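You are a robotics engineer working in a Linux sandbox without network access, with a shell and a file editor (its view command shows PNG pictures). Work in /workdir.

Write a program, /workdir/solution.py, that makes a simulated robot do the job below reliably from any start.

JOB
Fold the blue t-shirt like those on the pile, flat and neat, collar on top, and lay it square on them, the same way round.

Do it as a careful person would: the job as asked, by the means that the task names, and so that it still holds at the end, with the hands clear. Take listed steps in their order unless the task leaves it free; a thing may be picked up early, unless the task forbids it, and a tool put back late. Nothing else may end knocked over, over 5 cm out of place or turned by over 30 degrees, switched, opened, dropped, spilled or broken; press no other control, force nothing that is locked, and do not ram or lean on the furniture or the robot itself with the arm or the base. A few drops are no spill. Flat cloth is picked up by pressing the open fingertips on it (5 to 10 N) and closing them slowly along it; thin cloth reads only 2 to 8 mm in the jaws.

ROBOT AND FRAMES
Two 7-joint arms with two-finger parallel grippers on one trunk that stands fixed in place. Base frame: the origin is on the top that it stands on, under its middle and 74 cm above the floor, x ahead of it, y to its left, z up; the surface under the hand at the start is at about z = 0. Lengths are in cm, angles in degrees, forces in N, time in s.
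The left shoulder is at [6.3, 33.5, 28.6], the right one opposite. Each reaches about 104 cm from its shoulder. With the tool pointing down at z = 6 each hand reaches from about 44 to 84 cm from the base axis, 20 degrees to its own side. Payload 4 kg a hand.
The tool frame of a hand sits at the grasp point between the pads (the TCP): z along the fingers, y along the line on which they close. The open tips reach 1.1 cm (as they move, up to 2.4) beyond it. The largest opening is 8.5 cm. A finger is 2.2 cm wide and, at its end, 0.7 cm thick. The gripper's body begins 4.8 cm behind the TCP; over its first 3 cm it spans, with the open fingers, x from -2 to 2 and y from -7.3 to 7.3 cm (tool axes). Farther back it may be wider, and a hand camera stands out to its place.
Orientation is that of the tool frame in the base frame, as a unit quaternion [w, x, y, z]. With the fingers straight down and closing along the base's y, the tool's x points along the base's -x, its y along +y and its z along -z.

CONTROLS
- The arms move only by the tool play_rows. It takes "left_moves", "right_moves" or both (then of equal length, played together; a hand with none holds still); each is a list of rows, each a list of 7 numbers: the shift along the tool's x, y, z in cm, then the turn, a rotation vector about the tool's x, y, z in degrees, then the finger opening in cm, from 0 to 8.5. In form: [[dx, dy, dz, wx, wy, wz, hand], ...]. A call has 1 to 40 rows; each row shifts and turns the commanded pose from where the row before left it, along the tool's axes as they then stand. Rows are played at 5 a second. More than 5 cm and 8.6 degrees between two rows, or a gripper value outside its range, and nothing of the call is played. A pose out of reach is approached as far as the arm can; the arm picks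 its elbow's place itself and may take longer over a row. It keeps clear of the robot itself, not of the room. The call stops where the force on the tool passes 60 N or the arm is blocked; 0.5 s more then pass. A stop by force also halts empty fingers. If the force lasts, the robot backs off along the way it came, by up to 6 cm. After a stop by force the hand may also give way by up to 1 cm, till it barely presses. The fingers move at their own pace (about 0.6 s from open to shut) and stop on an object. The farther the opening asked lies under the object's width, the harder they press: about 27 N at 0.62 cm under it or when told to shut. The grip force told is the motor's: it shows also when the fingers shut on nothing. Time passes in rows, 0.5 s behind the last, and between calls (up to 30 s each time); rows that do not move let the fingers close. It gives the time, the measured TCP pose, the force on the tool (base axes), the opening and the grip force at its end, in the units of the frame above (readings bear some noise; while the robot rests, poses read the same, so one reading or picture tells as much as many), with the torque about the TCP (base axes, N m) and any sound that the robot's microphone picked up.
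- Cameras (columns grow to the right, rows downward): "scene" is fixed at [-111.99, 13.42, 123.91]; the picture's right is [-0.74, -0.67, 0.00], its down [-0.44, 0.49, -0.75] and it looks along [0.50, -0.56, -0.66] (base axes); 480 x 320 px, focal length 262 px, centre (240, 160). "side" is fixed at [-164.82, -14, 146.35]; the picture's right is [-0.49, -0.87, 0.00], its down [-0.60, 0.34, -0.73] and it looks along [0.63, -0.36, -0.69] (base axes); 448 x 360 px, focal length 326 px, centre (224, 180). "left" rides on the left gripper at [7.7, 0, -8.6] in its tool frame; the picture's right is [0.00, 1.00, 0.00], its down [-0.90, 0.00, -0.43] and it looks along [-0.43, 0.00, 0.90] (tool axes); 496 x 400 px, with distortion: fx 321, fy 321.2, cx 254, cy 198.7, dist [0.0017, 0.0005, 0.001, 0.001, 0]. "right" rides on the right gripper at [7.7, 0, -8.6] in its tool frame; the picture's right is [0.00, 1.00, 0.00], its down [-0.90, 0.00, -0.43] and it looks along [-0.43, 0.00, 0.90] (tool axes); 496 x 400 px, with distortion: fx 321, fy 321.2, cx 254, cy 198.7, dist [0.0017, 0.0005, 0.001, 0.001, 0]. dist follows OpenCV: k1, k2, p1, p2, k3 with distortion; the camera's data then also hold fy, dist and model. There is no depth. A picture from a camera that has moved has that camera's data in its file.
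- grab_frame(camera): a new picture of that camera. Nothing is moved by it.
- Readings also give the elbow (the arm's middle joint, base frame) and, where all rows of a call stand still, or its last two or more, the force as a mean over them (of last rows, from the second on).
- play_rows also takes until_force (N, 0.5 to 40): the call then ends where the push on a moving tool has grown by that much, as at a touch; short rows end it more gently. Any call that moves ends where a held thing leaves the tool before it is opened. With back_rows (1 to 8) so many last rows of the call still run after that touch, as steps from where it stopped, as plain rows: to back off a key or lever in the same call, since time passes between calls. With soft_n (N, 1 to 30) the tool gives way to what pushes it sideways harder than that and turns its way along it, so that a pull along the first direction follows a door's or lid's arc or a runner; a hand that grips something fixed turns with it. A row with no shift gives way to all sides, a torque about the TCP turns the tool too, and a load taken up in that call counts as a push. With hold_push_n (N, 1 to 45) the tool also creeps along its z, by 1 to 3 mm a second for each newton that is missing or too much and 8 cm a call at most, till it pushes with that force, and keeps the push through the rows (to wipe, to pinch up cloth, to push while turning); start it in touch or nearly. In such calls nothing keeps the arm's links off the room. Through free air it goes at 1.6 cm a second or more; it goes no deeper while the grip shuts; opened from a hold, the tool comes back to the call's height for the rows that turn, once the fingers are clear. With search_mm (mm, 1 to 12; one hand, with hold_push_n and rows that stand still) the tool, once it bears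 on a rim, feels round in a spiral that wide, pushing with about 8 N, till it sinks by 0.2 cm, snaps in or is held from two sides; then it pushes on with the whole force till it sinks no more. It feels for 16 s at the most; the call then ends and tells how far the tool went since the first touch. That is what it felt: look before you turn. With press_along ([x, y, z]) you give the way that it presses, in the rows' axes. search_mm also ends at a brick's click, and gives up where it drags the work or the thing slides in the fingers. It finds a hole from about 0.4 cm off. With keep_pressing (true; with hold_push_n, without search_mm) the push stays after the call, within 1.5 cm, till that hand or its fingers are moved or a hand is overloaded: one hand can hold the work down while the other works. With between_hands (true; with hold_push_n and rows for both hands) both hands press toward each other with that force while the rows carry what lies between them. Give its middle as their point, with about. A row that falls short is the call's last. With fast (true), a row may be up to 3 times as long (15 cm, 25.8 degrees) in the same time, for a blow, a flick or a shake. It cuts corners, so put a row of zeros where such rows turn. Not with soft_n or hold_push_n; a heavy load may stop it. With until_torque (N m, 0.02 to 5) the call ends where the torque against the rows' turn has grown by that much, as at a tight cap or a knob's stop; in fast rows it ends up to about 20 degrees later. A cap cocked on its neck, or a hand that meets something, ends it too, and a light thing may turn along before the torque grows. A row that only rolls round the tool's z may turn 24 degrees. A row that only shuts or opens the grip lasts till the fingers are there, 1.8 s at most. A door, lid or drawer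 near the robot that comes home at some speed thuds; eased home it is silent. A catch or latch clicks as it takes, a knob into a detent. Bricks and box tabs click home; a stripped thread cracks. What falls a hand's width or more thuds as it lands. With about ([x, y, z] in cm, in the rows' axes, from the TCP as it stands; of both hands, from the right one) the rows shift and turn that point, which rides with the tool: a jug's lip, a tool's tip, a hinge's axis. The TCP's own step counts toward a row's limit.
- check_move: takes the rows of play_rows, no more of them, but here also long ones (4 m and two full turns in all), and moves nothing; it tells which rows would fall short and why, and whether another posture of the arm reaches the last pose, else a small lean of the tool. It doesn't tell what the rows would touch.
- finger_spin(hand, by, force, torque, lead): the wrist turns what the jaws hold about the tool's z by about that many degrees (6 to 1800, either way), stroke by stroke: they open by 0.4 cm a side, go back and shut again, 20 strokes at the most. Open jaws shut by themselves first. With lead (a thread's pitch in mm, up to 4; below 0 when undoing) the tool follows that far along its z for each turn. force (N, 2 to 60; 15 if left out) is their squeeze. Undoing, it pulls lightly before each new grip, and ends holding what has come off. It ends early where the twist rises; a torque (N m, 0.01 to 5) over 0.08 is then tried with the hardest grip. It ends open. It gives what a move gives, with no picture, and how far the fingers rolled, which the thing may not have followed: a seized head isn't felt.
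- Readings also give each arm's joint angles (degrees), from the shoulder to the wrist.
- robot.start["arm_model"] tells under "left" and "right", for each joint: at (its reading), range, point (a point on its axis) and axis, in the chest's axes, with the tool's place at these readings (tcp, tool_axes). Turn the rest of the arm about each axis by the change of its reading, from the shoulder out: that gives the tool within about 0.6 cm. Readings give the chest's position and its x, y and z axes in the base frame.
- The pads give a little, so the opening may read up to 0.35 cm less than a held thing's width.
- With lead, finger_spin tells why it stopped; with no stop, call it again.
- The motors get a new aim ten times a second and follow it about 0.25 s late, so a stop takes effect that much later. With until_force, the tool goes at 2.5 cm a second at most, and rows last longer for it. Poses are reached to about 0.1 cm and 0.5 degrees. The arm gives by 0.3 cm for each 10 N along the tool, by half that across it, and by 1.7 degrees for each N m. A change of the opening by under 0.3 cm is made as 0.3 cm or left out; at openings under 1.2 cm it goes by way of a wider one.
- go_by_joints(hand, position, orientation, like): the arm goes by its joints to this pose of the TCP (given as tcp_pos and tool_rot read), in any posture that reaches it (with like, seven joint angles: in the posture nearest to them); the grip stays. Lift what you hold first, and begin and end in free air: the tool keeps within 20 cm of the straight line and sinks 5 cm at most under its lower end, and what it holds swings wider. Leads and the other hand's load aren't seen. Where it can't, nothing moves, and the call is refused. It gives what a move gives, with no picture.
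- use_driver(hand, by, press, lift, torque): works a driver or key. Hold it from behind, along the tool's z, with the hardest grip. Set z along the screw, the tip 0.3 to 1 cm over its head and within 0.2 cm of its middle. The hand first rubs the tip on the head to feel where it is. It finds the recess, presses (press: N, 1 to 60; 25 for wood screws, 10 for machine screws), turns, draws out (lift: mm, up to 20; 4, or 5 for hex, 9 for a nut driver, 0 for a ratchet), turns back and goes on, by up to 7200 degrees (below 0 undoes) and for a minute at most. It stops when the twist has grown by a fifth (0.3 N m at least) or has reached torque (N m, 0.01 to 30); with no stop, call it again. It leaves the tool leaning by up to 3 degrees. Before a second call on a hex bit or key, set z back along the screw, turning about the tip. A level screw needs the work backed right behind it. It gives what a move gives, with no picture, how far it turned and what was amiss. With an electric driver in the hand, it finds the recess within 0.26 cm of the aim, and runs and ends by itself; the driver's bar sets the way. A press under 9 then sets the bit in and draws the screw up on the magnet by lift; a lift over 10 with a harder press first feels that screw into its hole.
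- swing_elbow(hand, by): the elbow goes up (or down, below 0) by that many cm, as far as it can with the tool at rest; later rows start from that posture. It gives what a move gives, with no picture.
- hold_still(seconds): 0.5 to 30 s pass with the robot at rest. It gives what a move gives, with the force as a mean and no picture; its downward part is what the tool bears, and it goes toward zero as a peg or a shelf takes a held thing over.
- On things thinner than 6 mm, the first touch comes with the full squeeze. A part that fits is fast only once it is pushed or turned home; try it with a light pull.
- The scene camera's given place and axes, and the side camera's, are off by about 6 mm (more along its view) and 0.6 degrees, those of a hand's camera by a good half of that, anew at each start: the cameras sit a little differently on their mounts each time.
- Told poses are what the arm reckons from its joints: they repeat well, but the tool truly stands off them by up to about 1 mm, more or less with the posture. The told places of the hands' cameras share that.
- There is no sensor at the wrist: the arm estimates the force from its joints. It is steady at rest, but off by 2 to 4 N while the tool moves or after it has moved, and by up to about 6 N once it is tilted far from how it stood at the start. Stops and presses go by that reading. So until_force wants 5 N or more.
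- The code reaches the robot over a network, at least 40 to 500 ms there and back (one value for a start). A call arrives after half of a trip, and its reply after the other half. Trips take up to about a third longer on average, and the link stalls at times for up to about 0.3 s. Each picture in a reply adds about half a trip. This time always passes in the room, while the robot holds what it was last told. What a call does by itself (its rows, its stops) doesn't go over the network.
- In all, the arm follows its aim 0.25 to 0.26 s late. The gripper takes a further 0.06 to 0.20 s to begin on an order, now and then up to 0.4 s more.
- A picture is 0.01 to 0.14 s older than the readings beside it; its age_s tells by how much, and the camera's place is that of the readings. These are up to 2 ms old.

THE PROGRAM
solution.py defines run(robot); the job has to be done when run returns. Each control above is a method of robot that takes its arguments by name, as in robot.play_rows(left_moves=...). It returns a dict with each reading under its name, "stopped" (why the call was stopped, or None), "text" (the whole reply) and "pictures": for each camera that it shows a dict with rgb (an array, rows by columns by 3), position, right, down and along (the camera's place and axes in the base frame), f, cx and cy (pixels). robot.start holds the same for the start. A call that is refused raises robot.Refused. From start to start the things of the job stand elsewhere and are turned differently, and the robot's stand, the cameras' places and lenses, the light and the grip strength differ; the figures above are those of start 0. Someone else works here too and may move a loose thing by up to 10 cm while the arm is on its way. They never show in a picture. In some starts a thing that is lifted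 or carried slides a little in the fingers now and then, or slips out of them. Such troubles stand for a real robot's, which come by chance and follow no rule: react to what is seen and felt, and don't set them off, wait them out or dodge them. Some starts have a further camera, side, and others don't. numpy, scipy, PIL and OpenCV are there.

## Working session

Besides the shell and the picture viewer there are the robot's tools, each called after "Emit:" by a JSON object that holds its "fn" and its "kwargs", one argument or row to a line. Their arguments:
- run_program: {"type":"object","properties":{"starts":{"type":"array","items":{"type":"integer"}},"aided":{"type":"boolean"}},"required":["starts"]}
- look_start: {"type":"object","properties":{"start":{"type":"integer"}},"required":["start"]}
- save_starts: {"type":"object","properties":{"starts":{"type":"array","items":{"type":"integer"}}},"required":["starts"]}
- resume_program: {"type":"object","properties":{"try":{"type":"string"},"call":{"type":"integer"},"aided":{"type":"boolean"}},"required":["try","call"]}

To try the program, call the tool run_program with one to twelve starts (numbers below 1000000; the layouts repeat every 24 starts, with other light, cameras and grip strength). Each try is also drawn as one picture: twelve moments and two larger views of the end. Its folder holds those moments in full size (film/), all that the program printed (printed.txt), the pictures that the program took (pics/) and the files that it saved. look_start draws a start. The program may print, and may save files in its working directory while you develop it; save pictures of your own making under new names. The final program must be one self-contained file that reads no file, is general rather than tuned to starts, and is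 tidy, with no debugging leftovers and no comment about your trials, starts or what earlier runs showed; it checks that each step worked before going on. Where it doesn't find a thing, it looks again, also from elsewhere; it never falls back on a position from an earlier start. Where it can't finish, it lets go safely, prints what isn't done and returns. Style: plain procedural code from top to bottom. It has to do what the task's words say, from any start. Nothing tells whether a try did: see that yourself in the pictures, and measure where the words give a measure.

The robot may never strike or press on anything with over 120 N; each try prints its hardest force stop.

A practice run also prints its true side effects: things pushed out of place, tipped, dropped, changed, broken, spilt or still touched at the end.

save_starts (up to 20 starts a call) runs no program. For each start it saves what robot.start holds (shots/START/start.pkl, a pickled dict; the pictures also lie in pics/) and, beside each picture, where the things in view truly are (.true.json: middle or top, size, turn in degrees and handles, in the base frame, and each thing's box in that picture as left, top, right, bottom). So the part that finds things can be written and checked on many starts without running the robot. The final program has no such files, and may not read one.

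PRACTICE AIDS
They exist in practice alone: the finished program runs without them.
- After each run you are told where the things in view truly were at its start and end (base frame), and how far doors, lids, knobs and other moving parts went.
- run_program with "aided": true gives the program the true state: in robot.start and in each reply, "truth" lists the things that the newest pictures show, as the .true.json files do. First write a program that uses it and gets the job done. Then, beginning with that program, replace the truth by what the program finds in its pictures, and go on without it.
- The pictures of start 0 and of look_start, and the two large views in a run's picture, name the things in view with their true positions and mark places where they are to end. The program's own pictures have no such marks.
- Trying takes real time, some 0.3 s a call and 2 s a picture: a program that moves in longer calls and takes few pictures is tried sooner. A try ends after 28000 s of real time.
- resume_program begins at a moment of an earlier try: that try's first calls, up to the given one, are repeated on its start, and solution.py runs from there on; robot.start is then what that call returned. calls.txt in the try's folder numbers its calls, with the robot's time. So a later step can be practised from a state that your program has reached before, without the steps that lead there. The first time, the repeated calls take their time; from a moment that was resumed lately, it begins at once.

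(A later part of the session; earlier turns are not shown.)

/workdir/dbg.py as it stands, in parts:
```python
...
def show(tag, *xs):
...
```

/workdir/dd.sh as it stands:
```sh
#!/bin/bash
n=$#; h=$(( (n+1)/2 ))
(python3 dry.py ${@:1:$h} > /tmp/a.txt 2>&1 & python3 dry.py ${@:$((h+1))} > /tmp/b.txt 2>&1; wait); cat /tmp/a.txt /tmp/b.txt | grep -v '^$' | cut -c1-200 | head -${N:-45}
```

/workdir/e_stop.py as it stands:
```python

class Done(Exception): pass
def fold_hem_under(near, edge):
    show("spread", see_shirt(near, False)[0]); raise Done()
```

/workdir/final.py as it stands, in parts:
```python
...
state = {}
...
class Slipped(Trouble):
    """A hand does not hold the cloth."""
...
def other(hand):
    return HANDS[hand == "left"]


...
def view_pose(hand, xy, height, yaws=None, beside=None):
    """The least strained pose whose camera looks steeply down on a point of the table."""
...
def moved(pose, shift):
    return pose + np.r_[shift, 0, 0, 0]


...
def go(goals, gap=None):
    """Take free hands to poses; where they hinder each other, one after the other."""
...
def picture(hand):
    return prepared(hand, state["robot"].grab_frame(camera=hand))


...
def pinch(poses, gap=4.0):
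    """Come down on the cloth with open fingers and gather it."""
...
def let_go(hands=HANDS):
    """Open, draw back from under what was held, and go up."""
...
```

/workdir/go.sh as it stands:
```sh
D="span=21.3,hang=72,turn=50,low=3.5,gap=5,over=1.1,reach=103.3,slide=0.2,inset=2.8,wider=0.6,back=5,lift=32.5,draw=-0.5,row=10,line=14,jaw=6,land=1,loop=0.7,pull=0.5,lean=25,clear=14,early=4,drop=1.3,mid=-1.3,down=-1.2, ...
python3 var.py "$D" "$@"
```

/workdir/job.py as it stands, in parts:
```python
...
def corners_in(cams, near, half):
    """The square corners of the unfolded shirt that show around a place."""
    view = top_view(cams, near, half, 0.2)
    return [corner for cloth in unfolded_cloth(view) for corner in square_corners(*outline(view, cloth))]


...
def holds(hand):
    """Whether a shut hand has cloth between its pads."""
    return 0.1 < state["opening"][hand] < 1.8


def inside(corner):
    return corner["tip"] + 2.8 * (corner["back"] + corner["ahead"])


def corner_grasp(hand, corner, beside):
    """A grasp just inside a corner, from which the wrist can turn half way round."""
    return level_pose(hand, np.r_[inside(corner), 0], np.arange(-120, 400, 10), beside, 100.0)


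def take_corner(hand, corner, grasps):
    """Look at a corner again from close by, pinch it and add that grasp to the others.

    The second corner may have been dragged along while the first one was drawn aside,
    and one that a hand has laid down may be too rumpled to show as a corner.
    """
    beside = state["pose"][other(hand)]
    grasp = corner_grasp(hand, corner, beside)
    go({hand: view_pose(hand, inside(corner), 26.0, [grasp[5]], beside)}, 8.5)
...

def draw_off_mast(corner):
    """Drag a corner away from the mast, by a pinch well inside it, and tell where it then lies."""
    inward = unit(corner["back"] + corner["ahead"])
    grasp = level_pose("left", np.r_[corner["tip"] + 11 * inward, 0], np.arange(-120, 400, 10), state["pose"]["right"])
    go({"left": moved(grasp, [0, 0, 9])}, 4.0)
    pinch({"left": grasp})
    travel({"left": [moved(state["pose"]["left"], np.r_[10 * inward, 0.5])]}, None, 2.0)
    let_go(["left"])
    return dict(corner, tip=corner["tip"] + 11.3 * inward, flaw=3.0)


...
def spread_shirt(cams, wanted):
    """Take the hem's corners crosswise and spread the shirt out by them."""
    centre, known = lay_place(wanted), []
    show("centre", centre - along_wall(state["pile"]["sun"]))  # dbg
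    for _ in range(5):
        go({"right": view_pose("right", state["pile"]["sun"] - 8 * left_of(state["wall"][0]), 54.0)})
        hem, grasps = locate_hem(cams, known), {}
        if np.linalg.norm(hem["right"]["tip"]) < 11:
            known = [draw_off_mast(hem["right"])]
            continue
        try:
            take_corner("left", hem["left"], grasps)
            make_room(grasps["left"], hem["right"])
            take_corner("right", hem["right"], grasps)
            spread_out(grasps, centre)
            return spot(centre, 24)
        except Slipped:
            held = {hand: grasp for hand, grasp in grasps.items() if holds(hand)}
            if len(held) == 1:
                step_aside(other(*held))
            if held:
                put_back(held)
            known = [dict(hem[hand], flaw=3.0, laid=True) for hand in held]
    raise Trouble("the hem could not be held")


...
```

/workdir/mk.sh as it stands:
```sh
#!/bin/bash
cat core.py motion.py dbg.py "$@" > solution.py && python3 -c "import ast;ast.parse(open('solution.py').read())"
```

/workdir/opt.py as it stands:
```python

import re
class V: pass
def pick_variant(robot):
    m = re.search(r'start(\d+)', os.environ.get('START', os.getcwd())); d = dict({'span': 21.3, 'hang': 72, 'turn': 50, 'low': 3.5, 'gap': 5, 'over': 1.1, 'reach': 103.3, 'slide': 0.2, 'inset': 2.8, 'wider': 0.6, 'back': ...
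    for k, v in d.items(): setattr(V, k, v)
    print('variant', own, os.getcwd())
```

Emit:
{"fn": "run_program", "kwargs": {
  "starts": [60010,60019,60001,60004],
  "aided": true
}}

```text
start 60010: the program ran to its end; ended at 303 s after 122 calls; force stops 0; side effects: none; picture: runs/055_start60010/film.png
truly, at the start (base frame, cm): blue t-shirt middle [28.7, -14.5, 3.3], its own corners (two of the hem, then the upper outer ends) [[19.0, -34.0, 0.2], [16.9, 2.9, 0.2], [39.3, -6.9, 0.1], [37.6, -19.1, 0.1]], the middle of its top edge [32.4, -15.0, 7.3], 25% lying open; folded blue t-shirt middle [17.8, -59.1, 2.9], turned -90.0 degrees; folded blue t-shirt middle [19.5, -58.8, 0.9], turned -93.0 degrees
truly, at the end (base frame, cm): blue t-shirt middle [11.4, -59.0, 5.1], its own corners (two of the hem, then the upper outer ends) [[-2.7, -53.2, 2.6], [10.0, -56.6, 4.5], [17.8, -51.1, 4.0], [17.4, -61.7, 5.7]], the middle of its top edge [32.7, -59.8, 4.2], 31% lying open; folded blue t-shirt middle [17.3, -58.2, 2.9], turned -90.0 degrees; folded blue t-shirt middle [18.8, -57.4, 0.9], turned -91.0 degrees

start 60019: the program ran to its end; ended at 282 s after 111 calls; force stops 0; side effects: none; picture: runs/055_start60019/film.png
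truly, at the start (base frame, cm): blue t-shirt middle [31.8, -23.2, 3.3], its own corners (two of the hem, then the upper outer ends) [[37.6, -44.2, 0.2], [11.5, -18.0, 0.2], [34.7, -10.5, 0.1], [41.6, -20.6, 0.1]], the middle of its top edge [34.9, -21.1, 7.3], 25% lying open; folded blue t-shirt middle [56.0, -54.7, 2.9], turned -45.0 degrees; folded blue t-shirt middle [56.9, -53.3, 0.9], turned -48.0 degrees
truly, at the end (base frame, cm): blue t-shirt middle [54.8, -55.7, 4.9], its own corners (two of the hem, then the upper outer ends) [[60.0, -44.3, 4.3], [63.0, -50.1, 4.4], [56.8, -49.0, 4.0], [62.9, -53.6, 5.6]], the middle of its top edge [68.5, -42.3, 3.9], 30% lying open; folded blue t-shirt middle [54.6, -55.3, 2.9], turned -44.0 degrees; folded blue t-shirt middle [55.9, -53.8, 0.9], turned -46.0 degrees

start 60001: the program ran to its end; ended at 334 s after 122 calls; force stops 0; side effects: none; picture: runs/055_start60001/film.png
truly, at the start (base frame, cm): blue t-shirt middle [29.4, -17.0, 3.3], its own corners (two of the hem, then the upper outer ends) [[14.9, -33.3, 0.2], [22.5, 2.8, 0.2], [41.6, -12.4, 0.1], [36.8, -23.8, 0.1]], the middle of its top edge [32.8, -18.4, 7.3], 25% lying open; folded blue t-shirt middle [19.8, -57.8, 2.9], turned -93.0 degrees; folded blue t-shirt middle [21.5, -57.9, 0.9], turned -96.0 degrees; yellow plug middle [29.2, -86.0, 0.6], turned -90.0 degrees
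truly, at the end (base frame, cm): blue t-shirt middle [17.6, -57.2, 5.0], its own corners (two of the hem, then the upper outer ends) [[22.9, -45.8, 5.4], [29.1, -60.6, 4.4], [25.3, -53.4, 4.0], [22.6, -59.9, 5.6]], the middle of its top edge [35.8, -57.5, 4.1], 29% lying open; folded blue t-shirt middle [19.0, -56.5, 2.9], turned -94.0 degrees; folded blue t-shirt middle [20.5, -55.8, 0.9], turned -94.0 degrees

start 60004: the program ran to its end; ended at 294 s after 121 calls; force stops 0; side effects: none; picture: runs/055_start60004/film.png
truly, at the start (base frame, cm): blue t-shirt middle [40.6, -24.0, 3.3], its own corners (two of the hem, then the upper outer ends) [[46.4, -45.0, 0.2], [20.2, -19.0, 0.2], [43.3, -11.3, 0.1], [50.3, -21.4, 0.1]], the middle of its top edge [43.6, -21.8, 7.3], 25% lying open; folded blue t-shirt middle [57.7, -60.8, 2.9], turned -42.0 degrees; folded blue t-shirt middle [58.3, -59.2, 0.9], turned -45.0 degrees
truly, at the end (base frame, cm): blue t-shirt middle [54.8, -65.0, 5.2], its own corners (two of the hem, then the upper outer ends) [[42.7, -65.2, 4.1], [50.5, -68.0, 4.1], [54.4, -58.6, 4.5], [59.8, -59.1, 4.4]], the middle of its top edge [68.9, -49.3, 4.1], 30% lying open; folded blue t-shirt middle [57.0, -61.5, 2.9], turned -41.0 degrees; folded blue t-shirt middle [57.6, -59.7, 0.9], turned -42.0 degrees
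```

```bash
cd /workdir && cat >> ends.txt <<'E'
055 60010 17.3 -58.2 -90
055 60019 54.6 -55.3 -44
055 60001 19.0 -56.5 -94
055 60004 57.0 -61.5 -41
E
for s in 60010 60019 60001 60004; do echo == $s; cut -c1-200 runs/055_start$s/printed.txt | head -40; done; ls runs/055_start60010 runs/055_start60010/pics | head -80; cat ze.py
```

```text
== 60010
== 60019
== 60001
== 60004
runs/055_start60010:
calls.txt
cam01.pkl
cam02.pkl
cam03.pkl
cam04.pkl
cam05.pkl
cam06.pkl
cam07.pkl
cam08.pkl
cam09.pkl
cam10.pkl
cam11.pkl
cam12.pkl
cam13.pkl
cam14.pkl
cam15.pkl
film
film.png
log.txt
pics
printed.txt
solution.py

runs/055_start60010/pics:
000_left.json
000_left.png
000_right.json
000_right.png
000_scene.json
000_scene.png
000_side.json
000_side.png
002_left.json
002_left.png
003_right.json
003_right.png
005_right.json
005_right.png
014_left.json
014_left.png
017_left.json
017_left.png
023_right.json
023_right.png
040_left.json
040_left.png
043_left.json
043_left.png
051_right.json
051_right.png
061_scene.json
061_scene.png
069_left.json
069_left.png
076_scene.json
076_scene.png
082_right.json
082_right.png
101_right.json
101_right.png
104_left.json
104_left.png
114_scene.json
114_scene.png
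119_scene.json
119_scene.png
131_right.json
131_right.png
132_scene.json
132_scene.png
149_right.json
149_right.png
150_scene.json
150_scene.png
151_right.json
151_right.png
# ze.py RUN cols scale [starts]: last picture rectified in the true end frame of the pile's top shirt
import sys,glob;from util import *
k=float(sys.argv[3]);ims=[];names=[]
for l in open('ends.txt'):
    run,s,x,y,a=l.split()
    if run!=sys.argv[1] or (len(sys.argv)>4 and s not in sys.argv[4].split(',')): continue
    cam=loadpic(sorted(glob.glob(f'runs/{run}_start{s}/pics/*_right.png'))[-1])
    a=np.radians(float(a)+90);up=np.array([np.cos(a),np.sin(a),0]);lf=np.array([-up[1],up[0],0])
    X,Y=np.meshgrid(np.arange(19,-19,-1/k),np.arange(23,-23,-1/k))
    P=np.array([float(x),float(y),5.0])+X[...,None]*lf+Y[...,None]*up
    uv=proj(cam,P)[0].astype(np.float32)
    im=cv2.remap(np.ascontiguousarray(cam['rgb'][...,::-1]),uv[...,0],uv[...,1],cv2.INTER_CUBIC).astype(np.float32)
    m=(im[...,0]>im[...,2]*1.25+3)
    m=cv2.morphologyEx(m.astype(np.uint8),cv2.MORPH_OPEN,np.ones((3,3)))
    c=max(cv2.findContours(m,cv2.RETR_EXTERNAL,cv2.CHAIN_APPROX_NONE)[0],key=cv2.contourArea)[:,0]
    xs,ys=X[c[:,1],c[:,0]],Y[c[:,1],c[:,0]]
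    print(s,'outline beyond the pile: left %.1f right %.1f collar %.1f fold %.1f | size %.1f x %.1f'%(xs.max()-14.3,-xs.min()-14.3,ys.max()-18.6,-ys.min()-18.6,np.ptp(xs),np.ptp(ys)))
    b=np.median(im[m>0][:,0]);im=np.clip(255*(np.clip(im,0,999)/b*0.72)**1.5,0,255).astype(np.uint8)
    cv2.rectangle(im,(int((19-14.3)*k),int((23-18.6)*k)),(int((19+14.3)*k),int((23+18.6)*k)),(0,200,0));ims.append(im);names.append(s)
cv2.imwrite('v/a.png',mont(ims,int(sys.argv[2]),None,names))
```

View /workdir/runs/055_start60010/film.png

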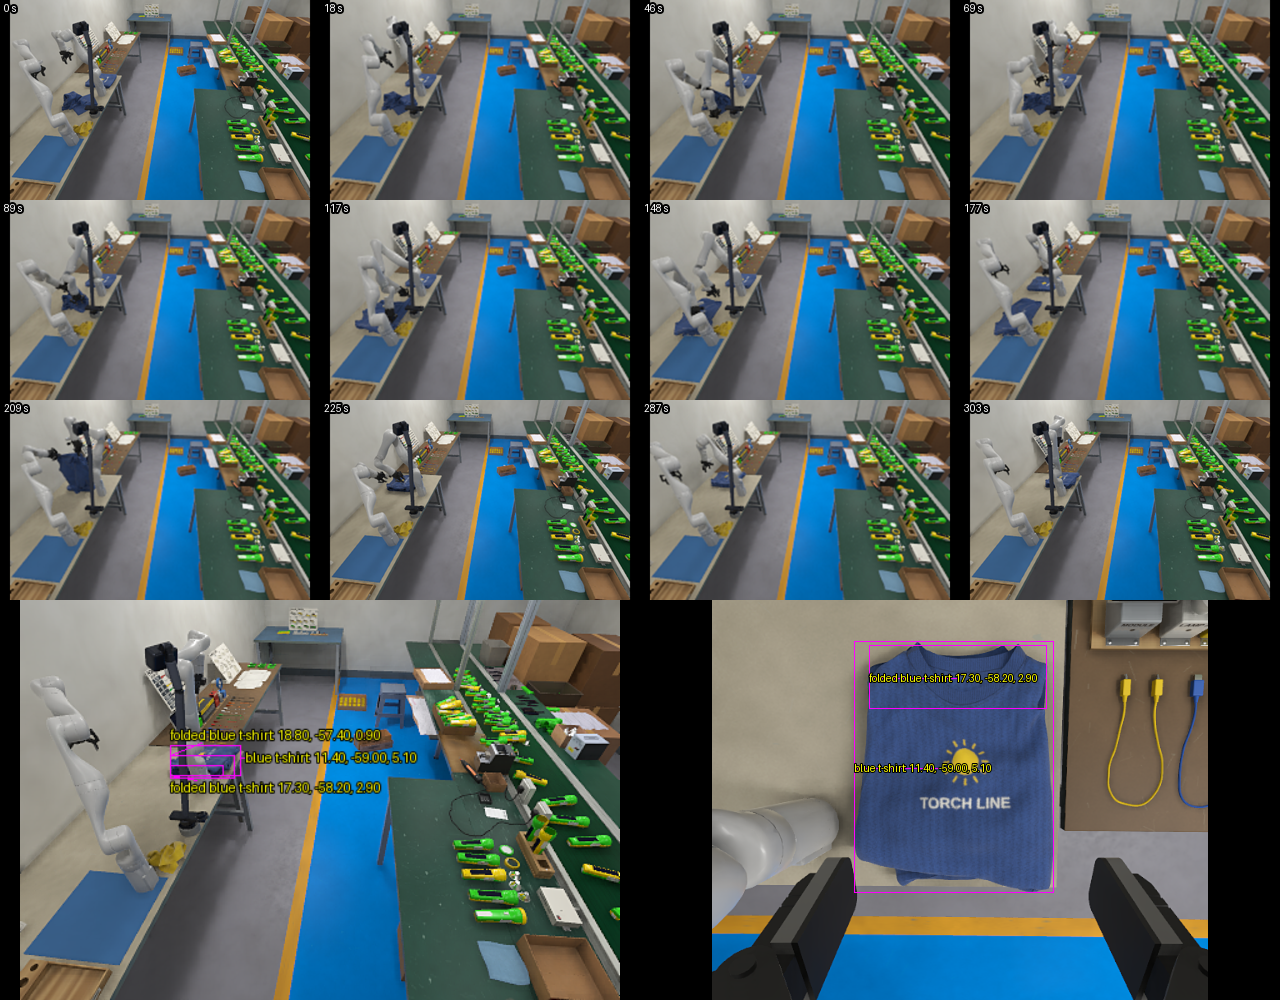

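```bash
cd /workdir && python3 ze.py 055 4 7; for s in 60010 60019 60001 60004; do echo == $s; cut -c1-180 runs/055_start$s/log.txt | head -40; done
```

```text
60010 outline beyond the pile: left 1.7 right 1.4 collar -1.3 fold 2.7 | size 31.7 x 38.6
60019 outline beyond the pile: left 1.0 right 0.7 collar 2.0 fold -1.5 | size 30.3 x 37.7
60001 outline beyond the pile: left 0.4 right 1.1 collar -0.2 fold 0.3 | size 30.1 x 37.3
60004 outline beyond the pile: left 1.3 right 1.6 collar 0.3 fold -0.6 | size 31.4 x 36.9
== 60010
variant {'force': 2} /workdir/runs/055_start60010
[2s t=2.6] play  l:[27.0, -26.8, 40.9] [-4, -21, 60] F[0, 1, 2] o8.51 r:[26.8, -73.2, 41.2] [-20, -5, 15] F[2, 0, -2] o8.51
      J [78, 34, 33, 47, -33, 87, 64] dE5 c0 [-28, 27, 42, 60, 2, 102, -98] dE7 c0 lerr23 w42 rerr0 w40
   cam 1
   cam 2
[5s t=4.6] play  l:[27.0, -26.8, 40.8] [-4, -21, 60] F[1, 1, 2] o8.51 r:[21.7, -57.0, 43.2] [-19, -6, 15] F[0, 0, -2] o8.51
      J [78, 34, 33, 47, -33, 87, 64] dE5 c0 [-3, 2, 39, 85, 16, 103, -121] dE1 c0 rerr1 w46
   cam 3
   R [25.7, 58.7, 28.6] pole [58.8, 64.4] L [91.7, 58.1, 28.6]
[7s t=7.2] play  l:[31.7, 37.6, 40.9] [-4, -21, 60] F[1, 0, 1] o8.51 r:[-0.0, 49.4, 14.3] [9, 3, 15] F[1, -1, 0] o0.0
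      J [78, 34, 33, 48, -33, 87, 64] dE5 c0 [-47, 13, 40, 132, -27, 44, -58] dE5 c0 rerr15 w50
[10s t=11.3] play stopped in row 18 (right hand): the force on the tool changed by as much as was asked; the commanded pose now lies on the row's line, as far along as the tool got
      J [78, 34, 33, 47, -33, 87, 64] dE5 c0 [-59, 27, 29, 138, -49, 30, -34] dE7 c2 rerr13 w50
[11s t=12.4] play  l:[31.7, 37.6, 40.8] [-4, -21, 60] F[0, 0, 0] o8.51 r:[-0.2, 49.6, 14.3] [10, 2, 15] F[0, -2, -1] o0.0
      J [78, 34, 33, 47, -33, 87, 64] dE5 c0 [-47, 13, 41, 132, -28, 43, -56] dE5 c0 rerr1 w50
   * pile {'frame': ('F', [-0.3, 29.9], -0.8), 'sun': [-0.2, 49.0], 'width': 27.62, 'length': 35.57} 3.88
   true pile [-0.5, 47.1, 2.9] -0.5
   * shift 10.3 18.94
   * centre 56.61
[21s t=18.2] play  l:[31.7, 37.6, 40.9] [-4, -21, 60] F[0, 0, 1] o8.51 r:[-6.7, 42.9, 43.2] [-19, -5, 15] F[0, 0, -1] o0.0
      J [78, 34, 33, 47, -33, 87, 64] dE5 c0 [-9, 14, 54, 76, 8, 100, -101] dE6 c0 rerr16 w50
[22s t=20.0] play  l:[46.3, 40.4, 43.2] [-10, -18, 60] F[2, 1, 1] o8.51 r:[-6.7, 42.9, 43.2] [-19, -5, 15] F[0, 0, 0] o0.0
      J [79, 17, 33, 69, -28, 90, 71] dE4 c0 [-10, 14, 54, 75, 8, 100, -101] dE6 c0 lerr1 w54
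   cam 4
   * corners [[[24.6, 45.9], 0.37], [[61.1, 47.6], 0.36], [[44.0, 61.8], 1.36]]
[27s t=23.4] play  l:[29.6, 43.3, 15.7] [-9, -2, -40] F[0, 1, 0] o8.51 r:[-6.7, 42.9, 43.2] [-19, -5, 15] F[0, 0, 0] o0.0
      J [76, 53, 11, 51, -18, 78, 155] dE2 c0 [-9, 14, 54, 75, 8, 100, -101] dE6 c0 lerr1 w50
   cam 5
   * corner [-0.1, 0.4]
[42s t=27.0] play  l:[28.7, 45.3, 2.7] [-6, 5, -40] F[0, 3, 2] o0.22 r:[-6.7, 42.9, 43.2] [-19, -5, 15] F[0, 0, 0] o0.0
      J [80, 66, 12, 47, -16, 74, 151] dE2 c1 [-10, 14, 54, 75, 8, 100, -101] dE6 c0 lerr1 w50
[48s t=28.1] wait  l:[28.7, 45.3, 2.7] [-6, 5, -40] F[-1, 3, 3] o0.22 r:[-6.7, 42.9, 43.2] [-19, -5, 15] F[0, 0, 0] o0.0
      J [80, 66, 12, 47, -16, 74, 151] dE2 c1 [-10, 14, 54, 75, 8, 100, -101] dE6 c0
   * wait 30
[66s t=30.9] play  l:[39.3, 31.6, 15.7] [-15, -30, 20] F[0, 2, 1] o0.22 r:[-6.8, 42.9, 43.2] [-19, -5, 15] F[0, 0, 0] o0.0
      J [52, 39, 9, 91, -51, 51, 148] dE2 c0 [-10, 14, 54, 75, 8, 100, -101] dE6 c0 lerr1 w42
[90s t=35.1] play  l:[39.3, 31.7, 15.7] [-15, -30, 20] F[0, 1, 2] o0.22 r:[57.6, 48.1, 16.0] [4, -2, 150] F[0, -1, 0] o8.47
      J [52, 39, 9, 91, -51, 51, 148] dE2 c0 [67, 17, -12, 118, 11, 48, -115] dE3 c0 rerr2 w52
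   cam 6
   * corner [-0.6, -0.5]
== 60019
variant {'force': 2} /workdir/runs/055_start60019
[2s t=2.8] play  l:[35.5, -14.1, 41.2] [-14, -14, 45] F[2, 0, -2] o8.51 r:[55.4, -46.4, 41.2] [-5, -19, 75] F[0, -1, 1] o8.51
      J [46, 34, -1, 43, -20, 101, 83] dE1 c0 [3, 30, 14, 50, 13, 102, -93] dE2 c0 lerr1 w16 rerr1 w49
   cam 1
   cam 2
[4s t=4.9] play  l:[35.4, -14.1, 41.2] [-14, -14, 45] F[2, 0, -1] o8.51 r:[55.0, -50.6, 43.2] [0, -20, 90] F[0, 0, 2] o8.51
      J [46, 34, -1, 43, -20, 101, 83] dE1 c0 [-2, 26, 11, 53, 15, 96, -75] dE1 c0 rerr0 w50
   cam 3
   R [51.5, 64.2, 28.6] pole [79.1, 45.1] L [98.2, 17.5, 28.6]
[6s t=7.2] play  l:[44.1, 30.0, 41.2] [-14, -14, 45] F[2, 0, -2] o8.51 r:[-0.0, 46.2, 14.3] [0, 0, 90] F[0, 0, 0] o0.0
      J [46, 34, -1, 43, -20, 101, 83] dE1 c0 [-24, 40, 4, 79, -3, 61, -62] dE0 c0 rerr1 w53
[9s t=11.6] play stopped in row 18 (right hand): the force on the tool changed by as much as was asked; the commanded pose now lies on the row's line, as far along as the tool got 
      J [46, 34, -1, 43, -20, 101, 83] dE1 c0 [-23, 47, 4, 84, -4, 50, -61] dE1 c0 rerr4 w53
[10s t=12.8] play  l:[44.1, 30.0, 41.2] [-14, -14, 45] F[2, 0, -1] o8.51 r:[0.1, 46.1, 14.4] [0, 0, 90] F[0, 0, 0] o0.0
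      J [46, 34, -1, 43, -20, 101, 83] dE1 c0 [-23, 40, 5, 80, -4, 60, -61] dE1 c0 rerr1 w54
   * pile {'frame': ('F', [-0.2, 26.9], -0.8), 'sun': [0.0, 46.1], 'width': 27.82, 'length': 35.68} 3.85
   true pile [0.8, 44.2, 2.9] 0.0
   * shift 11.61 0.0
   * centre 45.2
[18s t=18.1] play  l:[44.0, 30.0, 41.2] [-14, -14, 45] F[2, 0, -2] o8.51 r:[-2.8, 42.9, 43.1] [5, -19, 105] F[0, 0, 1] o0.0
      J [46, 34, -1, 43, -20, 101, 83] dE1 c0 [-10, 32, 10, 44, 11, 94, -55] dE1 c0 rerr1 w53
[19s t=19.7] play  l:[42.1, 37.6, 42.6] [-13, -21, 60] F[2, 2, -2] o8.51 r:[-2.9, 42.9, 43.1] [5, -19, 105] F[-1, 0, 1] o0.0
      J [53, 32, 0, 46, -23, 92, 64] dE1 c0 [-10, 32, 10, 44, 12, 94, -55] dE1 c0 lerr1 w19
   cam 4
   * corners [[[41.7, 65.1], 1.35], [[21.6, 50.0], 0.44], [[58.1, 50.0], 0.56]]
[21s t=22.0] play  l:[28.3, 45.3, 15.4] [-3, -20, 80] F[2, 0, -1] o8.51 r:[-2.9, 42.9, 43.1] [5, -19, 105] F[-1, 0, 1] o0.0
      J [64, 58, 6, 44, -20, 64, 46] dE1 c0 [-10, 32, 10, 44, 12, 94, -55] dE1 c0 lerr1 w21
   cam 5
   * corner [0.2, 0.1]
[34s t=25.7] play  l:[26.0, 48.6, 2.9] [-4, -23, 80] F[1, 0, 2] o0.39 r:[-2.9, 42.9, 43.1] [5, -19, 105] F[-1, 0, 1] o0.0
      J [64, 70, 5, 42, -23, 52, 48] dE0 c0 [-10, 32, 10, 44, 12, 94, -55] dE1 c0 lerr1 w29
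[40s t=26.9] wait  l:[26.0, 48.6, 2.9] [-4, -23, 80] F[1, 0, 2] o0.39 r:[-2.8, 42.9, 43.1] [5, -19, 105] F[-1, 0, 1] o0.0
      J [64, 70, 5, 42, -23, 52, 49] dE0 c0 [-10, 32, 10, 44, 12, 94, -55] dE1 c0
   * wait 15
[49s t=28.4] play  l:[29.2, 44.1, 10.2] [-17, -34, 80] F[0, 0, -1] o0.39 r:[-2.8, 42.9, 43.1] [5, -19, 105] F[-1, 0, 1] o0.0
      J [48, 60, -11, 60, -33, 48, 67] dE4 c0 [-10, 32, 10, 44, 12, 94, -55] dE1 c0 lerr1 w19
[62s t=30.1] posture  l:[29.2, 44.1, 10.2] [-17, -33, 80] F[2, 1, 0] o0.39 r:[-2.8, 42.9, 43.1] [5, -19, 105] F[-1, 0, 1] o0.0
      J [56, 59, 7, 60, -50, 54, 75] dE1 c0 [-10, 32, 10, 44, 12, 94, -55] dE1 c0
[74s t=32.0] play  l:[32.5, 39.9, 13.8] [-30, -45, 80] F[1, 0, -1] o0.39 r:[-2.8, 42.9, 43.1] [5, -19, 105] F[-1, -1, 2] o0.0
      J [40, 58, -6, 69, -60, 60, 93] dE2 c0 [-10, 32, 10, 44, 12, 94, -55] dE1 c0 lerr1 w14
== 60001
variant {'force': 2} /workdir/runs/055_start60001
[2s t=2.2] play  l:[27.4, -27.2, 40.8] [-3, -21, 60] F[0, 1, -2] o8.5 r:[26.9, -73.4, 41.2] [-19, -5, 15] F[0, 0, 0] o8.5
      J [84, 38, 51, 46, -46, 92, 69] dE8 c0 [-37, 25, 26, 60, 9, 102, -103] dE4 c0 lerr55 w41 rerr0 w45
   cam 1
   cam 2
[5s t=5.2] play  l:[27.5, -27.1, 40.8] [-4, -21, 60] F[-1, 2, -2] o8.5 r:[24.3, -56.2, 43.2] [-19, -6, 15] F[0, -1, 0] o8.5
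      J [84, 38, 51, 46, -46, 92, 69] dE8 c0 [-16, 4, 22, 82, 15, 105, -124] dE1 c0 rerr1 w48
   cam 3
   R [24.9, 59.1, 28.6] pole [57.9, 65.1] L [90.9, 59.1, 28.6]
[8s t=8.2] play  l:[30.9, 37.7, 40.9] [-3, -21, 60] F[-1, 2, -2] o8.5 r:[0.1, 47.1, 14.3] [9, 3, 15] F[0, 0, -2] o0.0
      J [84, 38, 51, 46, -46, 92, 69] dE8 c0 [-59, 12, 19, 132, -21, 40, -70] dE2 c0 rerr18 w53
[11s t=12.7] play stopped in row 18 (right hand): the force on the tool changed by as much as was asked; the commanded pose now lies on the row's line, as far along as the tool got
      J [84, 38, 51, 46, -46, 92, 69] dE8 c0 [-68, 25, 10, 138, -39, 23, -52] dE2 c3 rerr11 w53
[12s t=14.0] play  l:[30.8, 37.7, 40.8] [-4, -21, 60] F[-1, 2, -2] o8.5 r:[-0.1, 47.2, 14.3] [9, 2, 15] F[0, 1, -1] o0.0
      J [84, 38, 51, 46, -46, 92, 69] dE8 c0 [-57, 11, 22, 132, -22, 40, -69] dE2 c0 rerr1 w54
   * pile {'frame': ('F', [-1.0, 27.8], -3.5), 'sun': [-0.0, 46.8], 'width': 27.37, 'length': 35.24} 3.92
   true pile [0.1, 45.3, 2.9] -3.0
   * shift 10.68 16.75
   * centre 55.55
[21s t=20.1] play  l:[30.8, 37.7, 40.9] [-4, -21, 60] F[-1, 2, -1] o8.5 r:[-6.4, 40.9, 43.2] [-19, -5, 15] F[0, 0, -1] o0.0
      J [84, 38, 51, 46, -46, 92, 69] dE8 c0 [-23, 12, 30, 74, 12, 102, -110] dE3 c0 rerr14 w52
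[22s t=22.3] swing left  l:[30.8, 37.6, 40.9] [-3, -21, 60] F[0, -1, -2] o8.5 r:[-6.4, 40.9, 43.2] [-19, -5, 15] F[0, 0, -1] o0.0 left hand out of reach, approached as far as the a
      J [76, 35, 28, 46, -30, 87, 63] dE4 c0 [-23, 13, 30, 74, 12, 102, -110] dE3 c0
[23s t=23.9] play  l:[44.5, 39.8, 43.2] [-10, -18, 60] F[1, -3, 1] o8.5 r:[-6.4, 40.9, 43.2] [-19, -5, 15] F[0, 0, -1] o0.0
      J [73, 19, 26, 66, -27, 90, 70] dE3 c0 [-23, 13, 30, 74, 12, 102, -110] dE3 c0 lerr3 w53
   cam 4
   * corners [[[24.7, 50.0], 0.29], [[60.6, 42.4], 0.26], [[47.6, 60.6], 1.38]]
[26s t=26.4] play  l:[29.6, 43.6, 15.3] [-20, -3, 10] F[1, -2, 0] o8.5 r:[-6.4, 40.9, 43.2] [-19, -5, 15] F[0, 0, -1] o0.0
      J [71, 56, 13, 49, -30, 84, 112] dE2 c0 [-23, 13, 30, 74, 12, 102, -110] dE3 c0 lerr1 w47
   cam 5
   * corner [-0.2, -0.3]
[47s t=31.3] play  l:[28.3, 47.4, 2.7] [-35, -6, 10] F[-1, -2, 4] o0.27 r:[-6.4, 40.9, 43.2] [-19, -5, 15] F[0, 0, -1] o0.0
      J [65, 69, 4, 52, -39, 75, 122] dE1 c1 [-23, 13, 30, 74, 12, 102, -110] dE3 c0 lerr0 w42
[54s t=32.6] wait  l:[28.3, 47.4, 2.7] [-35, -6, 10] F[-1, -1, 4] o0.27 r:[-6.4, 40.9, 43.2] [-19, -5, 15] F[0, 0, -1] o0.0
      J [65, 69, 4, 52, -39, 75, 122] dE1 c1 [-23, 13, 30, 74, 12, 102, -110] dE3 c0
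   * wait 45
[73s t=35.2] play  l:[39.4, 25.6, 17.4] [-15, -30, 40] F[-2, -1, -3] o0.27 r:[-6.4, 40.9, 43.2] [-19, -5, 15] F[0, 0, -1] o0.0
      J [48, 42, 11, 81, -48, 59, 126] dE2 c0 [-23, 13, 30, 74, 12, 102, -110] dE3 c0 lerr1 w39
[104s t=39.7] play  l:[39.5, 25.6, 17.3] [-15, -30, 40] F[-1, 1, -3] o0.27 r:[58.2, 44.7, 16.0] [8, -6, 140] F[1, 1, 0] o8.5
      J [48, 42, 11, 81, -48, 59, 126] dE2 c0 [54, 24, -27, 111, 24, 55, -135] dE6 c0 rerr3 w48
== 60004
variant {'force': 2} /workdir/runs/055_start60004
[2s t=2.6] play  l:[35.0, -14.5, 41.2] [-14, -14, 45] F[0, 1, 0] o8.51 r:[54.8, -47.0, 41.2] [-6, -19, 75] F[-2, 0, -1] o8.51
      J [48, 34, 2, 44, -21, 101, 84] dE0 c0 [6, 30, 23, 52, 9, 101, -90] dE3 c0 lerr1 w16 rerr0 w47
   cam 1
   cam 2
[4s t=4.7] play  l:[35.0, -14.5, 41.3] [-14, -14, 45] F[0, 1, 0] o8.51 r:[56.9, -56.1, 43.3] [0, -20, 90] F[-4, 2, 0] o8.51
      J [48, 34, 2, 44, -21, 101, 84] dE0 c0 [-6, 32, 20, 45, 8, 98, -66] dE3 c0 rerr0 w48
   cam 3
   R [56.5, 63.5, 28.6] pole [84.0, 44.4] L [103.1, 16.8, 28.6]
[6s t=7.4] play  l:[49.1, 29.9, 41.2] [-14, -14, 45] F[0, 1, 0] o8.51 r:[-0.2, 48.2, 14.5] [0, 0, 90] F[-3, 0, -2] o0.0
      J [48, 34, 2, 44, -21, 101, 84] dE0 c0 [-24, 45, 12, 69, -10, 66, -53] dE3 c0 rerr1 w51
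[9s t=11.9] play stopped in row 19 (right hand): the force on the tool changed by as much as was asked; the commanded pose now lies on the row's line, as far along as the tool got 
      J [48, 34, 2, 44, -21, 101, 84] dE0 c0 [-24, 51, 12, 74, -11, 56, -52] dE3 c0 rerr4 w52
[11s t=13.7] play  l:[49.1, 29.9, 41.2] [-14, -14, 45] F[0, 1, 0] o8.51 r:[-0.2, 48.3, 14.3] [0, 0, 90] F[-3, -2, 0] o0.0
      J [48, 34, 2, 44, -21, 101, 84] dE0 c0 [-24, 46, 13, 69, -10, 66, -53] dE3 c0 rerr0 w53
   * pile {'frame': ('F', [0.8, 29.3], 2.6), 'sun': [-0.2, 48.2], 'width': 27.3, 'length': 35.14} 3.86
   true pile [0.2, 46.6, 2.9] 3.0
   * shift 16.24 0.0
   * centre 50.25
[20s t=19.2] play  l:[49.1, 29.9, 41.2] [-14, -14, 45] F[0, 1, 0] o8.51 r:[-2.3, 46.6, 43.2] [10, -18, 120] F[-5, -1, -1] o0.0
      J [48, 34, 2, 44, -21, 101, 84] dE0 c0 [-18, 31, 13, 45, 4, 87, -32] dE1 c0 rerr1 w53
[22s t=21.0] play  l:[44.7, 36.9, 42.9] [-4, -21, 60] F[0, 1, 0] o8.51 r:[-2.3, 46.6, 43.1] [10, -18, 120] F[-4, -1, -1] o0.0
      J [59, 32, 5, 44, -18, 89, 63] dE0 c0 [-18, 31, 13, 45, 4, 87, -32] dE2 c0 lerr1 w19
   cam 4
   * corners [[[39.3, 58.5], 1.39], [[19.6, 43.4], 0.47], [[55.7, 43.8], 0.6]]
[25s t=24.4] play  l:[28.8, 40.2, 15.0] [5, -21, -30] F[0, 1, 1] o8.51 r:[-2.3, 46.6, 43.2] [10, -18, 120] F[-4, -1, -1] o0.0
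      J [58, 60, -8, 42, 2, 58, 149] dE2 c1 [-18, 31, 13, 45, 4, 87, -32] dE2 c0 lerr1 w22
   cam 5
   * corner [-0.3, -0.0]
[41s t=28.3] play  l:[24.8, 43.4, 2.8] [28, -16, -30] F[0, 0, 3] o0.23 r:[-2.3, 46.5, 43.2] [10, -18, 120] F[-4, -1, -1] o0.0
      J [75, 73, 12, 39, 14, 45, 128] dE2 c1 [-18, 31, 13, 45, 4, 87, -32] dE1 c0 lerr1 w28
[47s t=29.4] wait  l:[24.8, 43.4, 2.8] [28, -16, -30] F[0, 0, 3] o0.23 r:[-2.3, 46.5, 43.2] [10, -18, 120] F[-4, -1, -1] o0.0
      J [75, 73, 12, 39, 14, 45, 128] dE2 c1 [-18, 31, 13, 45, 4, 87, -32] dE1 c0
   * wait 30
[63s t=31.9] play  l:[33.6, 29.1, 15.8] [-15, -30, 60] F[0, 1, 0] o0.23 r:[-2.3, 46.5, 43.2] [10, -18, 120] F[-5, -1, -1] o0.0
      J [38, 56, -8, 54, -29, 64, 89] dE2 c0 [-18, 31, 13, 45, 4, 87, -32] dE1 c0 lerr0 w12
[86s t=35.6] play  l:[33.6, 29.1, 15.8] [-15, -30, 60] F[0, 1, 0] o0.23 r:[55.5, 41.3, 15.8] [5, -15, 180] F[-4, -3, 0] o8.47
      J [38, 56, -8, 54, -29, 64, 89] dE2 c0 [43, 10, -18, 131, 19, 51, -74] dE3 c0 rerr1 w53
   cam 6
   * corner [-0.2, 0.4]
```

View /workdir/v/a.png

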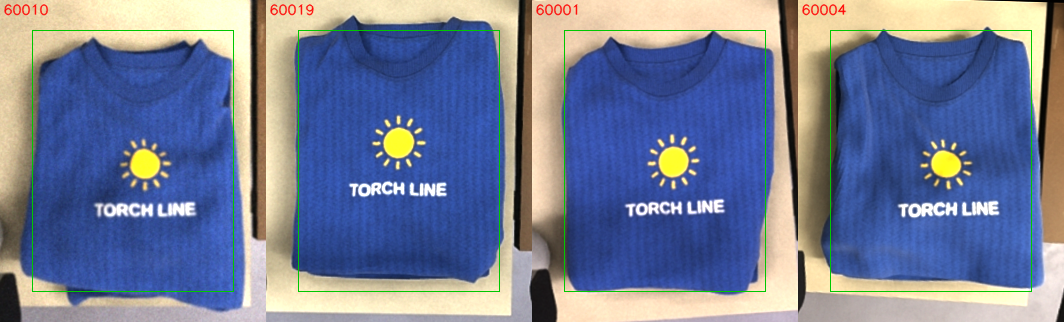

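```bash
cd /workdir && for s in 60010 60004 60019 60001; do echo == $s; grep -E '^\s+(\*|cam|true)|EXC' runs/055_start$s/log.txt | cut -c1-150 | tail -n +9 | grep -v cam; ls runs/055_start$s/pics | grep -E '(left|right).png' | tr '\n' ' '; done; cat mont.py | head -20
```

```text
== 60010
   * corners [[[24.6, 45.9], 0.37], [[61.1, 47.6], 0.36], [[44.0, 61.8], 1.36]]
   * corner [-0.1, 0.4]
   * wait 30
   * corner [-0.6, -0.5]
   * corners [[[60.6, 48.3], 0.58], [[25.0, 46.0], 3.0]]
   * corner [inf, inf]
   * wait 30
   * corner [-2.0, -3.3]
   * open ('F', [68.3, 8.5], 6.1) 18.5 19.63 [59.9, 64.5]
   * pile ('F', [-0.8, 29.6], -0.5)
   * pile ('F', [9.7, 10.8], 0.6)
   * shirt ('F', [68.4, 10.2], 7.0) 34.51 [0.6, 0.5]
   * end ('F', [9.7, 10.8], 0.6)
   * stack [-1.0, 17.5] 0.11 [2.4, 2.8]
   * pile ('F', [-1.1, 30.5], -3.1)
   * end ('F', [-1.1, 30.5], -3.1)
000_left.png 000_right.png 002_left.png 003_right.png 005_right.png 014_left.png 017_left.png 023_right.png 040_left.png 043_left.png 051_right.png 069_left.png 082_right.png 101_right.png 104_left.png 131_right.png 149_right.png 151_right.png == 60004
   * corners [[[39.3, 58.5], 1.39], [[19.6, 43.4], 0.47], [[55.7, 43.8], 0.6]]
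   * corner [-0.3, -0.0]
   * wait 30
   * corner [-0.2, 0.4]
   * corners [[[55.7, 43.8], 0.64], [[19.7, 43.6], 3.0]]
   * corner [inf, inf]
   * wait 30
   * corner [-0.2, -0.1]
   * open ('F', [56.3, 8.0], 6.6) 18.5 19.75 [83.8, 42.9]
   * swung 3.65 3.65
   * pile ('F', [1.4, 28.9], 3.2)
   * pile ('F', [18.3, 30.4], 5.6)
   * shirt ('F', [55.4, 9.8], 0.0) 34.41 [0.9, 0.2]
   * shirt ('F', [57.3, 9.7], -1.3) 34.31 [1.2, -0.5]
   * end ('F', [18.3, 30.4], 5.6)
   * stack [-1.9, 18.1] -1.51 [2.0, 0.8]
   * pile ('F', [1.3, 29.9], 3.9)
   * end ('F', [1.3, 29.9], 3.9)
000_left.png 000_right.png 002_left.png 003_right.png 005_right.png 014_left.png 017_left.png 024_right.png 043_left.png 045_left.png 052_right.png 071_left.png 085_right.png 096_right.png 101_left.png 113_left.png 139_right.png 150_right.png 152_right.png == 60019
   * corners [[[41.7, 65.1], 1.35], [[21.6, 50.0], 0.44], [[58.1, 50.0], 0.56]]
   * corner [0.2, 0.1]
   * wait 15
   * corner [0.3, 0.1]
   * corners [[[57.7, 50.2], 0.55], [[21.5, 49.8], 3.0]]
   * corner [inf, inf]
   * wait 15
   * corner [0.1, 0.5]
   * open ('F', [45.7, 5.0], 0.3) 20.43 19.97 [78.3, 45.6]
   * swung 5.43 5.43
   * pile ('F', [1.1, 25.8], -0.0)
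   * pile ('F', [12.8, 26.6], 3.0)
   * shirt ('F', [46.7, 6.8], -7.5) 36.53 [0.2, -0.8]
   * end ('F', [12.8, 26.6], 3.0)
   * stack [0.1, 15.6] -0.13 [1.2, 1.6]
   * pile ('F', [1.7, 27.4], 0.9)
   * end ('F', [1.7, 27.4], 0.9)
000_left.png 000_right.png 002_left.png 003_right.png 005_right.png 014_left.png 016_left.png 025_right.png 044_left.png 047_left.png 055_right.png 071_left.png 086_right.png 097_right.png 101_left.png 127_right.png 138_right.png 140_right.png == 60001
   * corners [[[24.7, 50.0], 0.29], [[60.6, 42.4], 0.26], [[47.6, 60.6], 1.38]]
   * corner [-0.2, -0.3]
   * wait 45
   * corner [-0.9, -0.2]
   * corners [[[51.1, 23.5], 1.51], [[60.1, 43.1], 0.42], [[24.4, 50.2], 3.0]]
   * corner [inf, inf]
   * wait 45
   * corner [-1.6, -1.1]
   * open ('F', [61.4, 7.4], 5.8) 18.5 19.88 [58.8, 64.3]
   * pile ('F', [-0.6, 28.2], -3.3)
   * pile ('F', [8.7, 10.2], -3.3)
   * shirt ('F', [61.2, 8.7], 4.6) 36.28 [1.5, 0.7]
   * end ('F', [8.7, 10.2], -3.3)
   * stack [-0.9, 16.9] 0.32 [1.3, 1.1]
   * pile ('F', [-0.9, 29.3], -6.9)
   * end ('F', [-0.9, 29.3], -6.9)
000_left.png 000_right.png 002_left.png 003_right.png 006_right.png 015_left.png 018_left.png 025_right.png 043_left.png 046_left.png 056_right.png 071_left.png 085_right.png 103_right.png 106_left.png 133_right.png 150_right.png 152_right.png import sys,cv2,numpy as np
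def mont(ims,cols,w=None,labels=None):
    if w: ims=[cv2.resize(i,(w,int(i.shape[0]*w/i.shape[1])),interpolation=cv2.INTER_AREA if w<i.shape[1] else cv2.INTER_CUBIC) for i in ims]
    H=max(i.shape[0] for i in ims);W=max(i.shape[1] for i in ims)
    rows=(len(ims)+cols-1)//cols
    o=np.zeros((rows*H,cols*W,3),np.uint8)
    for k,i in enumerate(ims):
        o[k//cols*H:k//cols*H+i.shape[0],k%cols*W:k%cols*W+i.shape[1]]=i
        if labels: cv2.putText(o,str(labels[k]),(k%cols*W+3,k//cols*H+14),0,0.45,(0,0,255),1,cv2.LINE_AA)
    return o
if __name__=='__main__':
    out,cols,w=sys.argv[1],int(sys.argv[2]),int(sys.argv[3])
    fs=sys.argv[4:]
    cv2.imwrite(out,mont([cv2.imread(f) for f in fs],cols,w or None,[f[-28:] for f in fs]))
```

```bash
cd /workdir/runs && python3 ../mont.py ../v/a.png 4 400 055_start60010/pics/{040_left,043_left,069_left,104_left}.png 055_start60004/pics/{045_left,071_left,101_left,113_left}.png 055_start60019/pics/{047_left,071_left,101_left}.png 055_start60001/pics/071_left.png
```

```text
(no output)
```

View /workdir/v/a.png

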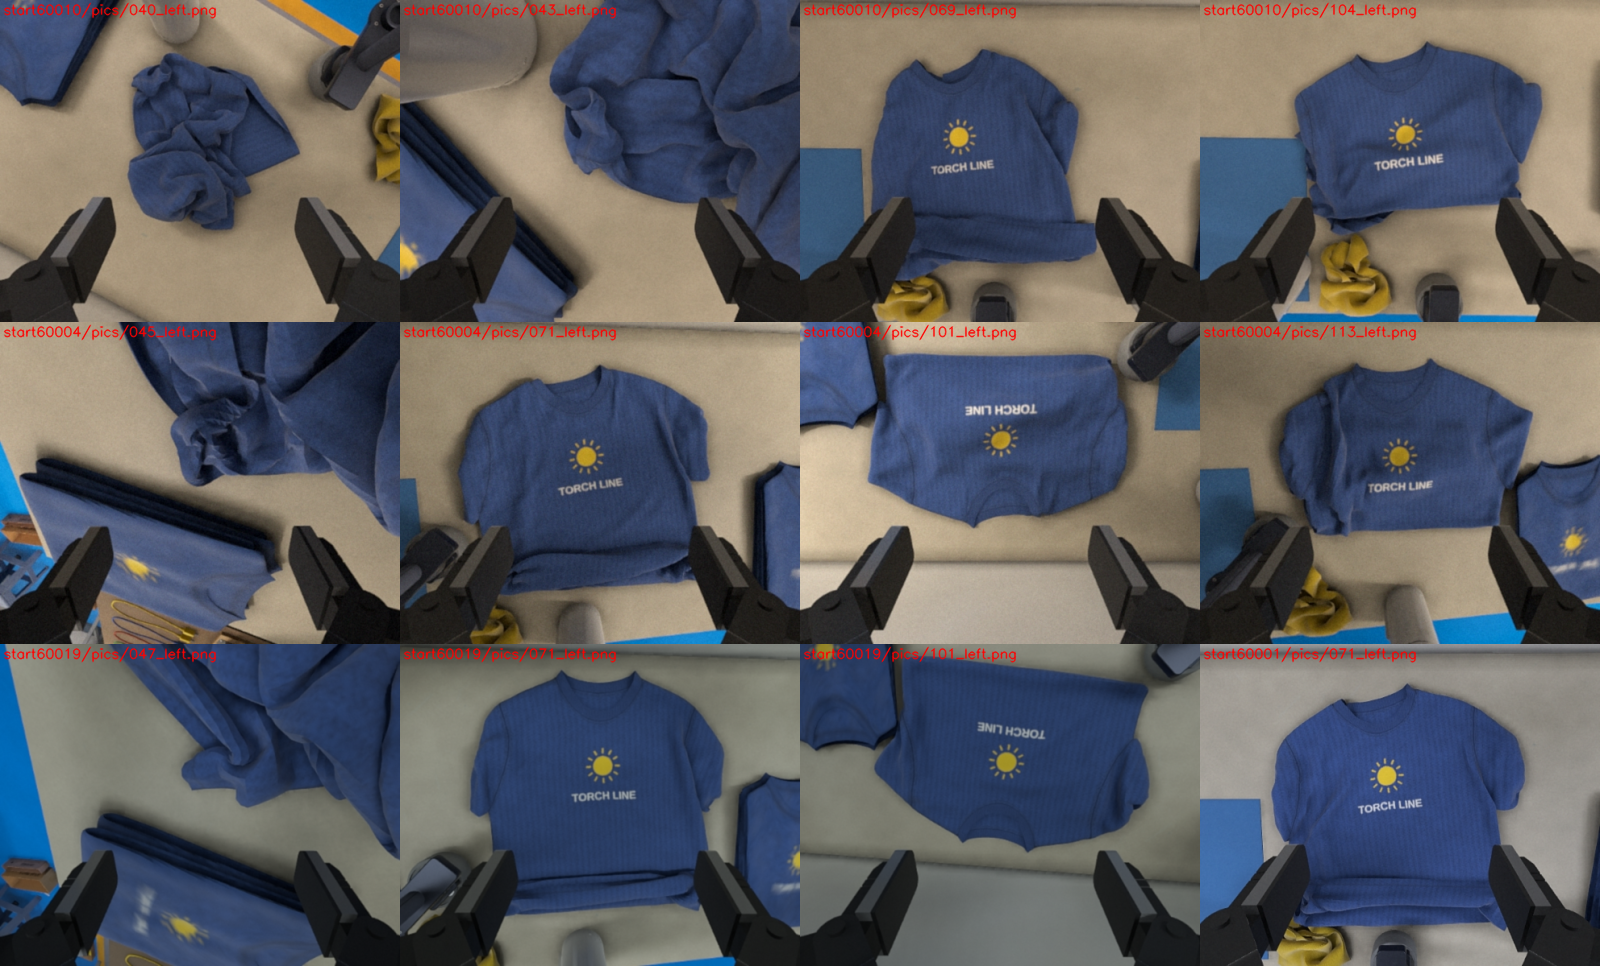

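```bash
cd /workdir && python3 - <<'E'
s=open('job.py').read()
a=s.index('def take_corner(');b=s.index('def draw_off_mast')
s=s[:a]+'''def close_look(hand, corner, first):
    """Look at a corner again from close by and give the grasp for it.

    The second corner may have been dragged along while the first one was drawn aside,
    and one that the fingers have had may be too rumpled to show as a corner.
    """
    beside = state["pose"][other(hand)]
    grasp = corner_grasp(hand, corner, beside)
    go({hand: view_pose(hand, inside(corner), 26.0, [grasp[5]], beside)}, 8.5)
    alike = [seen for seen in corners_in([picture(hand)], corner["tip"], 25) if seen["back"] @ corner["back"] > 0.4]
    seen = min(alike, key=lambda seen: np.linalg.norm(seen["tip"] - corner["tip"]), default=None)
    shift = seen["tip"] - corner["tip"] if seen else np.full(2, np.inf)
    show("corner", shift.round(1).tolist())  # dbg
    if np.linalg.norm(shift) < 3:
        corner["tip"] = seen["tip"]
        grasp = moved(grasp, np.r_[shift, 0])
    elif np.linalg.norm(shift) < 15 and not first:
        corner.update(seen)
        grasp = corner_grasp(hand, corner, beside)
        go({hand: moved(grasp, [0, 0, 9])}, 4.0)
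    elif first and "handled" not in corner:
        raise Slipped("the hem's corner is no longer there")
    return grasp


def take_corner(hand, corner, grasps):
    """Pinch a corner and add that grasp to the others."""
    for gap in (4.0, 4.5, 5.0):
        grasp = close_look(hand, corner, not grasps)
        if V.force == 2 and grasps and not state.get("forced"): state["forced"] = 1; grasp = moved(grasp, np.r_[-6 * (corner["back"] + corner["ahead"]), 0])  # dbg
        if V.force == 5 and not state.get("forced"): state["forced"] = 1; grasp = moved(grasp, np.r_[-6 * (corner["back"] + corner["ahead"]), 0])  # dbg
        pinch({hand: grasp}, gap)
        if holds(hand):
            grasps[hand] = grasp
            return
        let_go([hand])
        corner["handled"] = True
    raise Slipped("the hem's corner was not caught")


'''+s[b:]
s=s.replace("flaw=3.0, laid=True","flaw=3.0, handled=True")
open('job.py','w').write(s)
E
bash go.sh 60034,60043:force=2 60025,60028:force=5; ./mk.sh opt.py job.py e_stop.py; ./dd.sh 1 7 | tail -3
```

```text
solution.Done
EXC Done()
 sim t 90 postures 2 cpu 9
```

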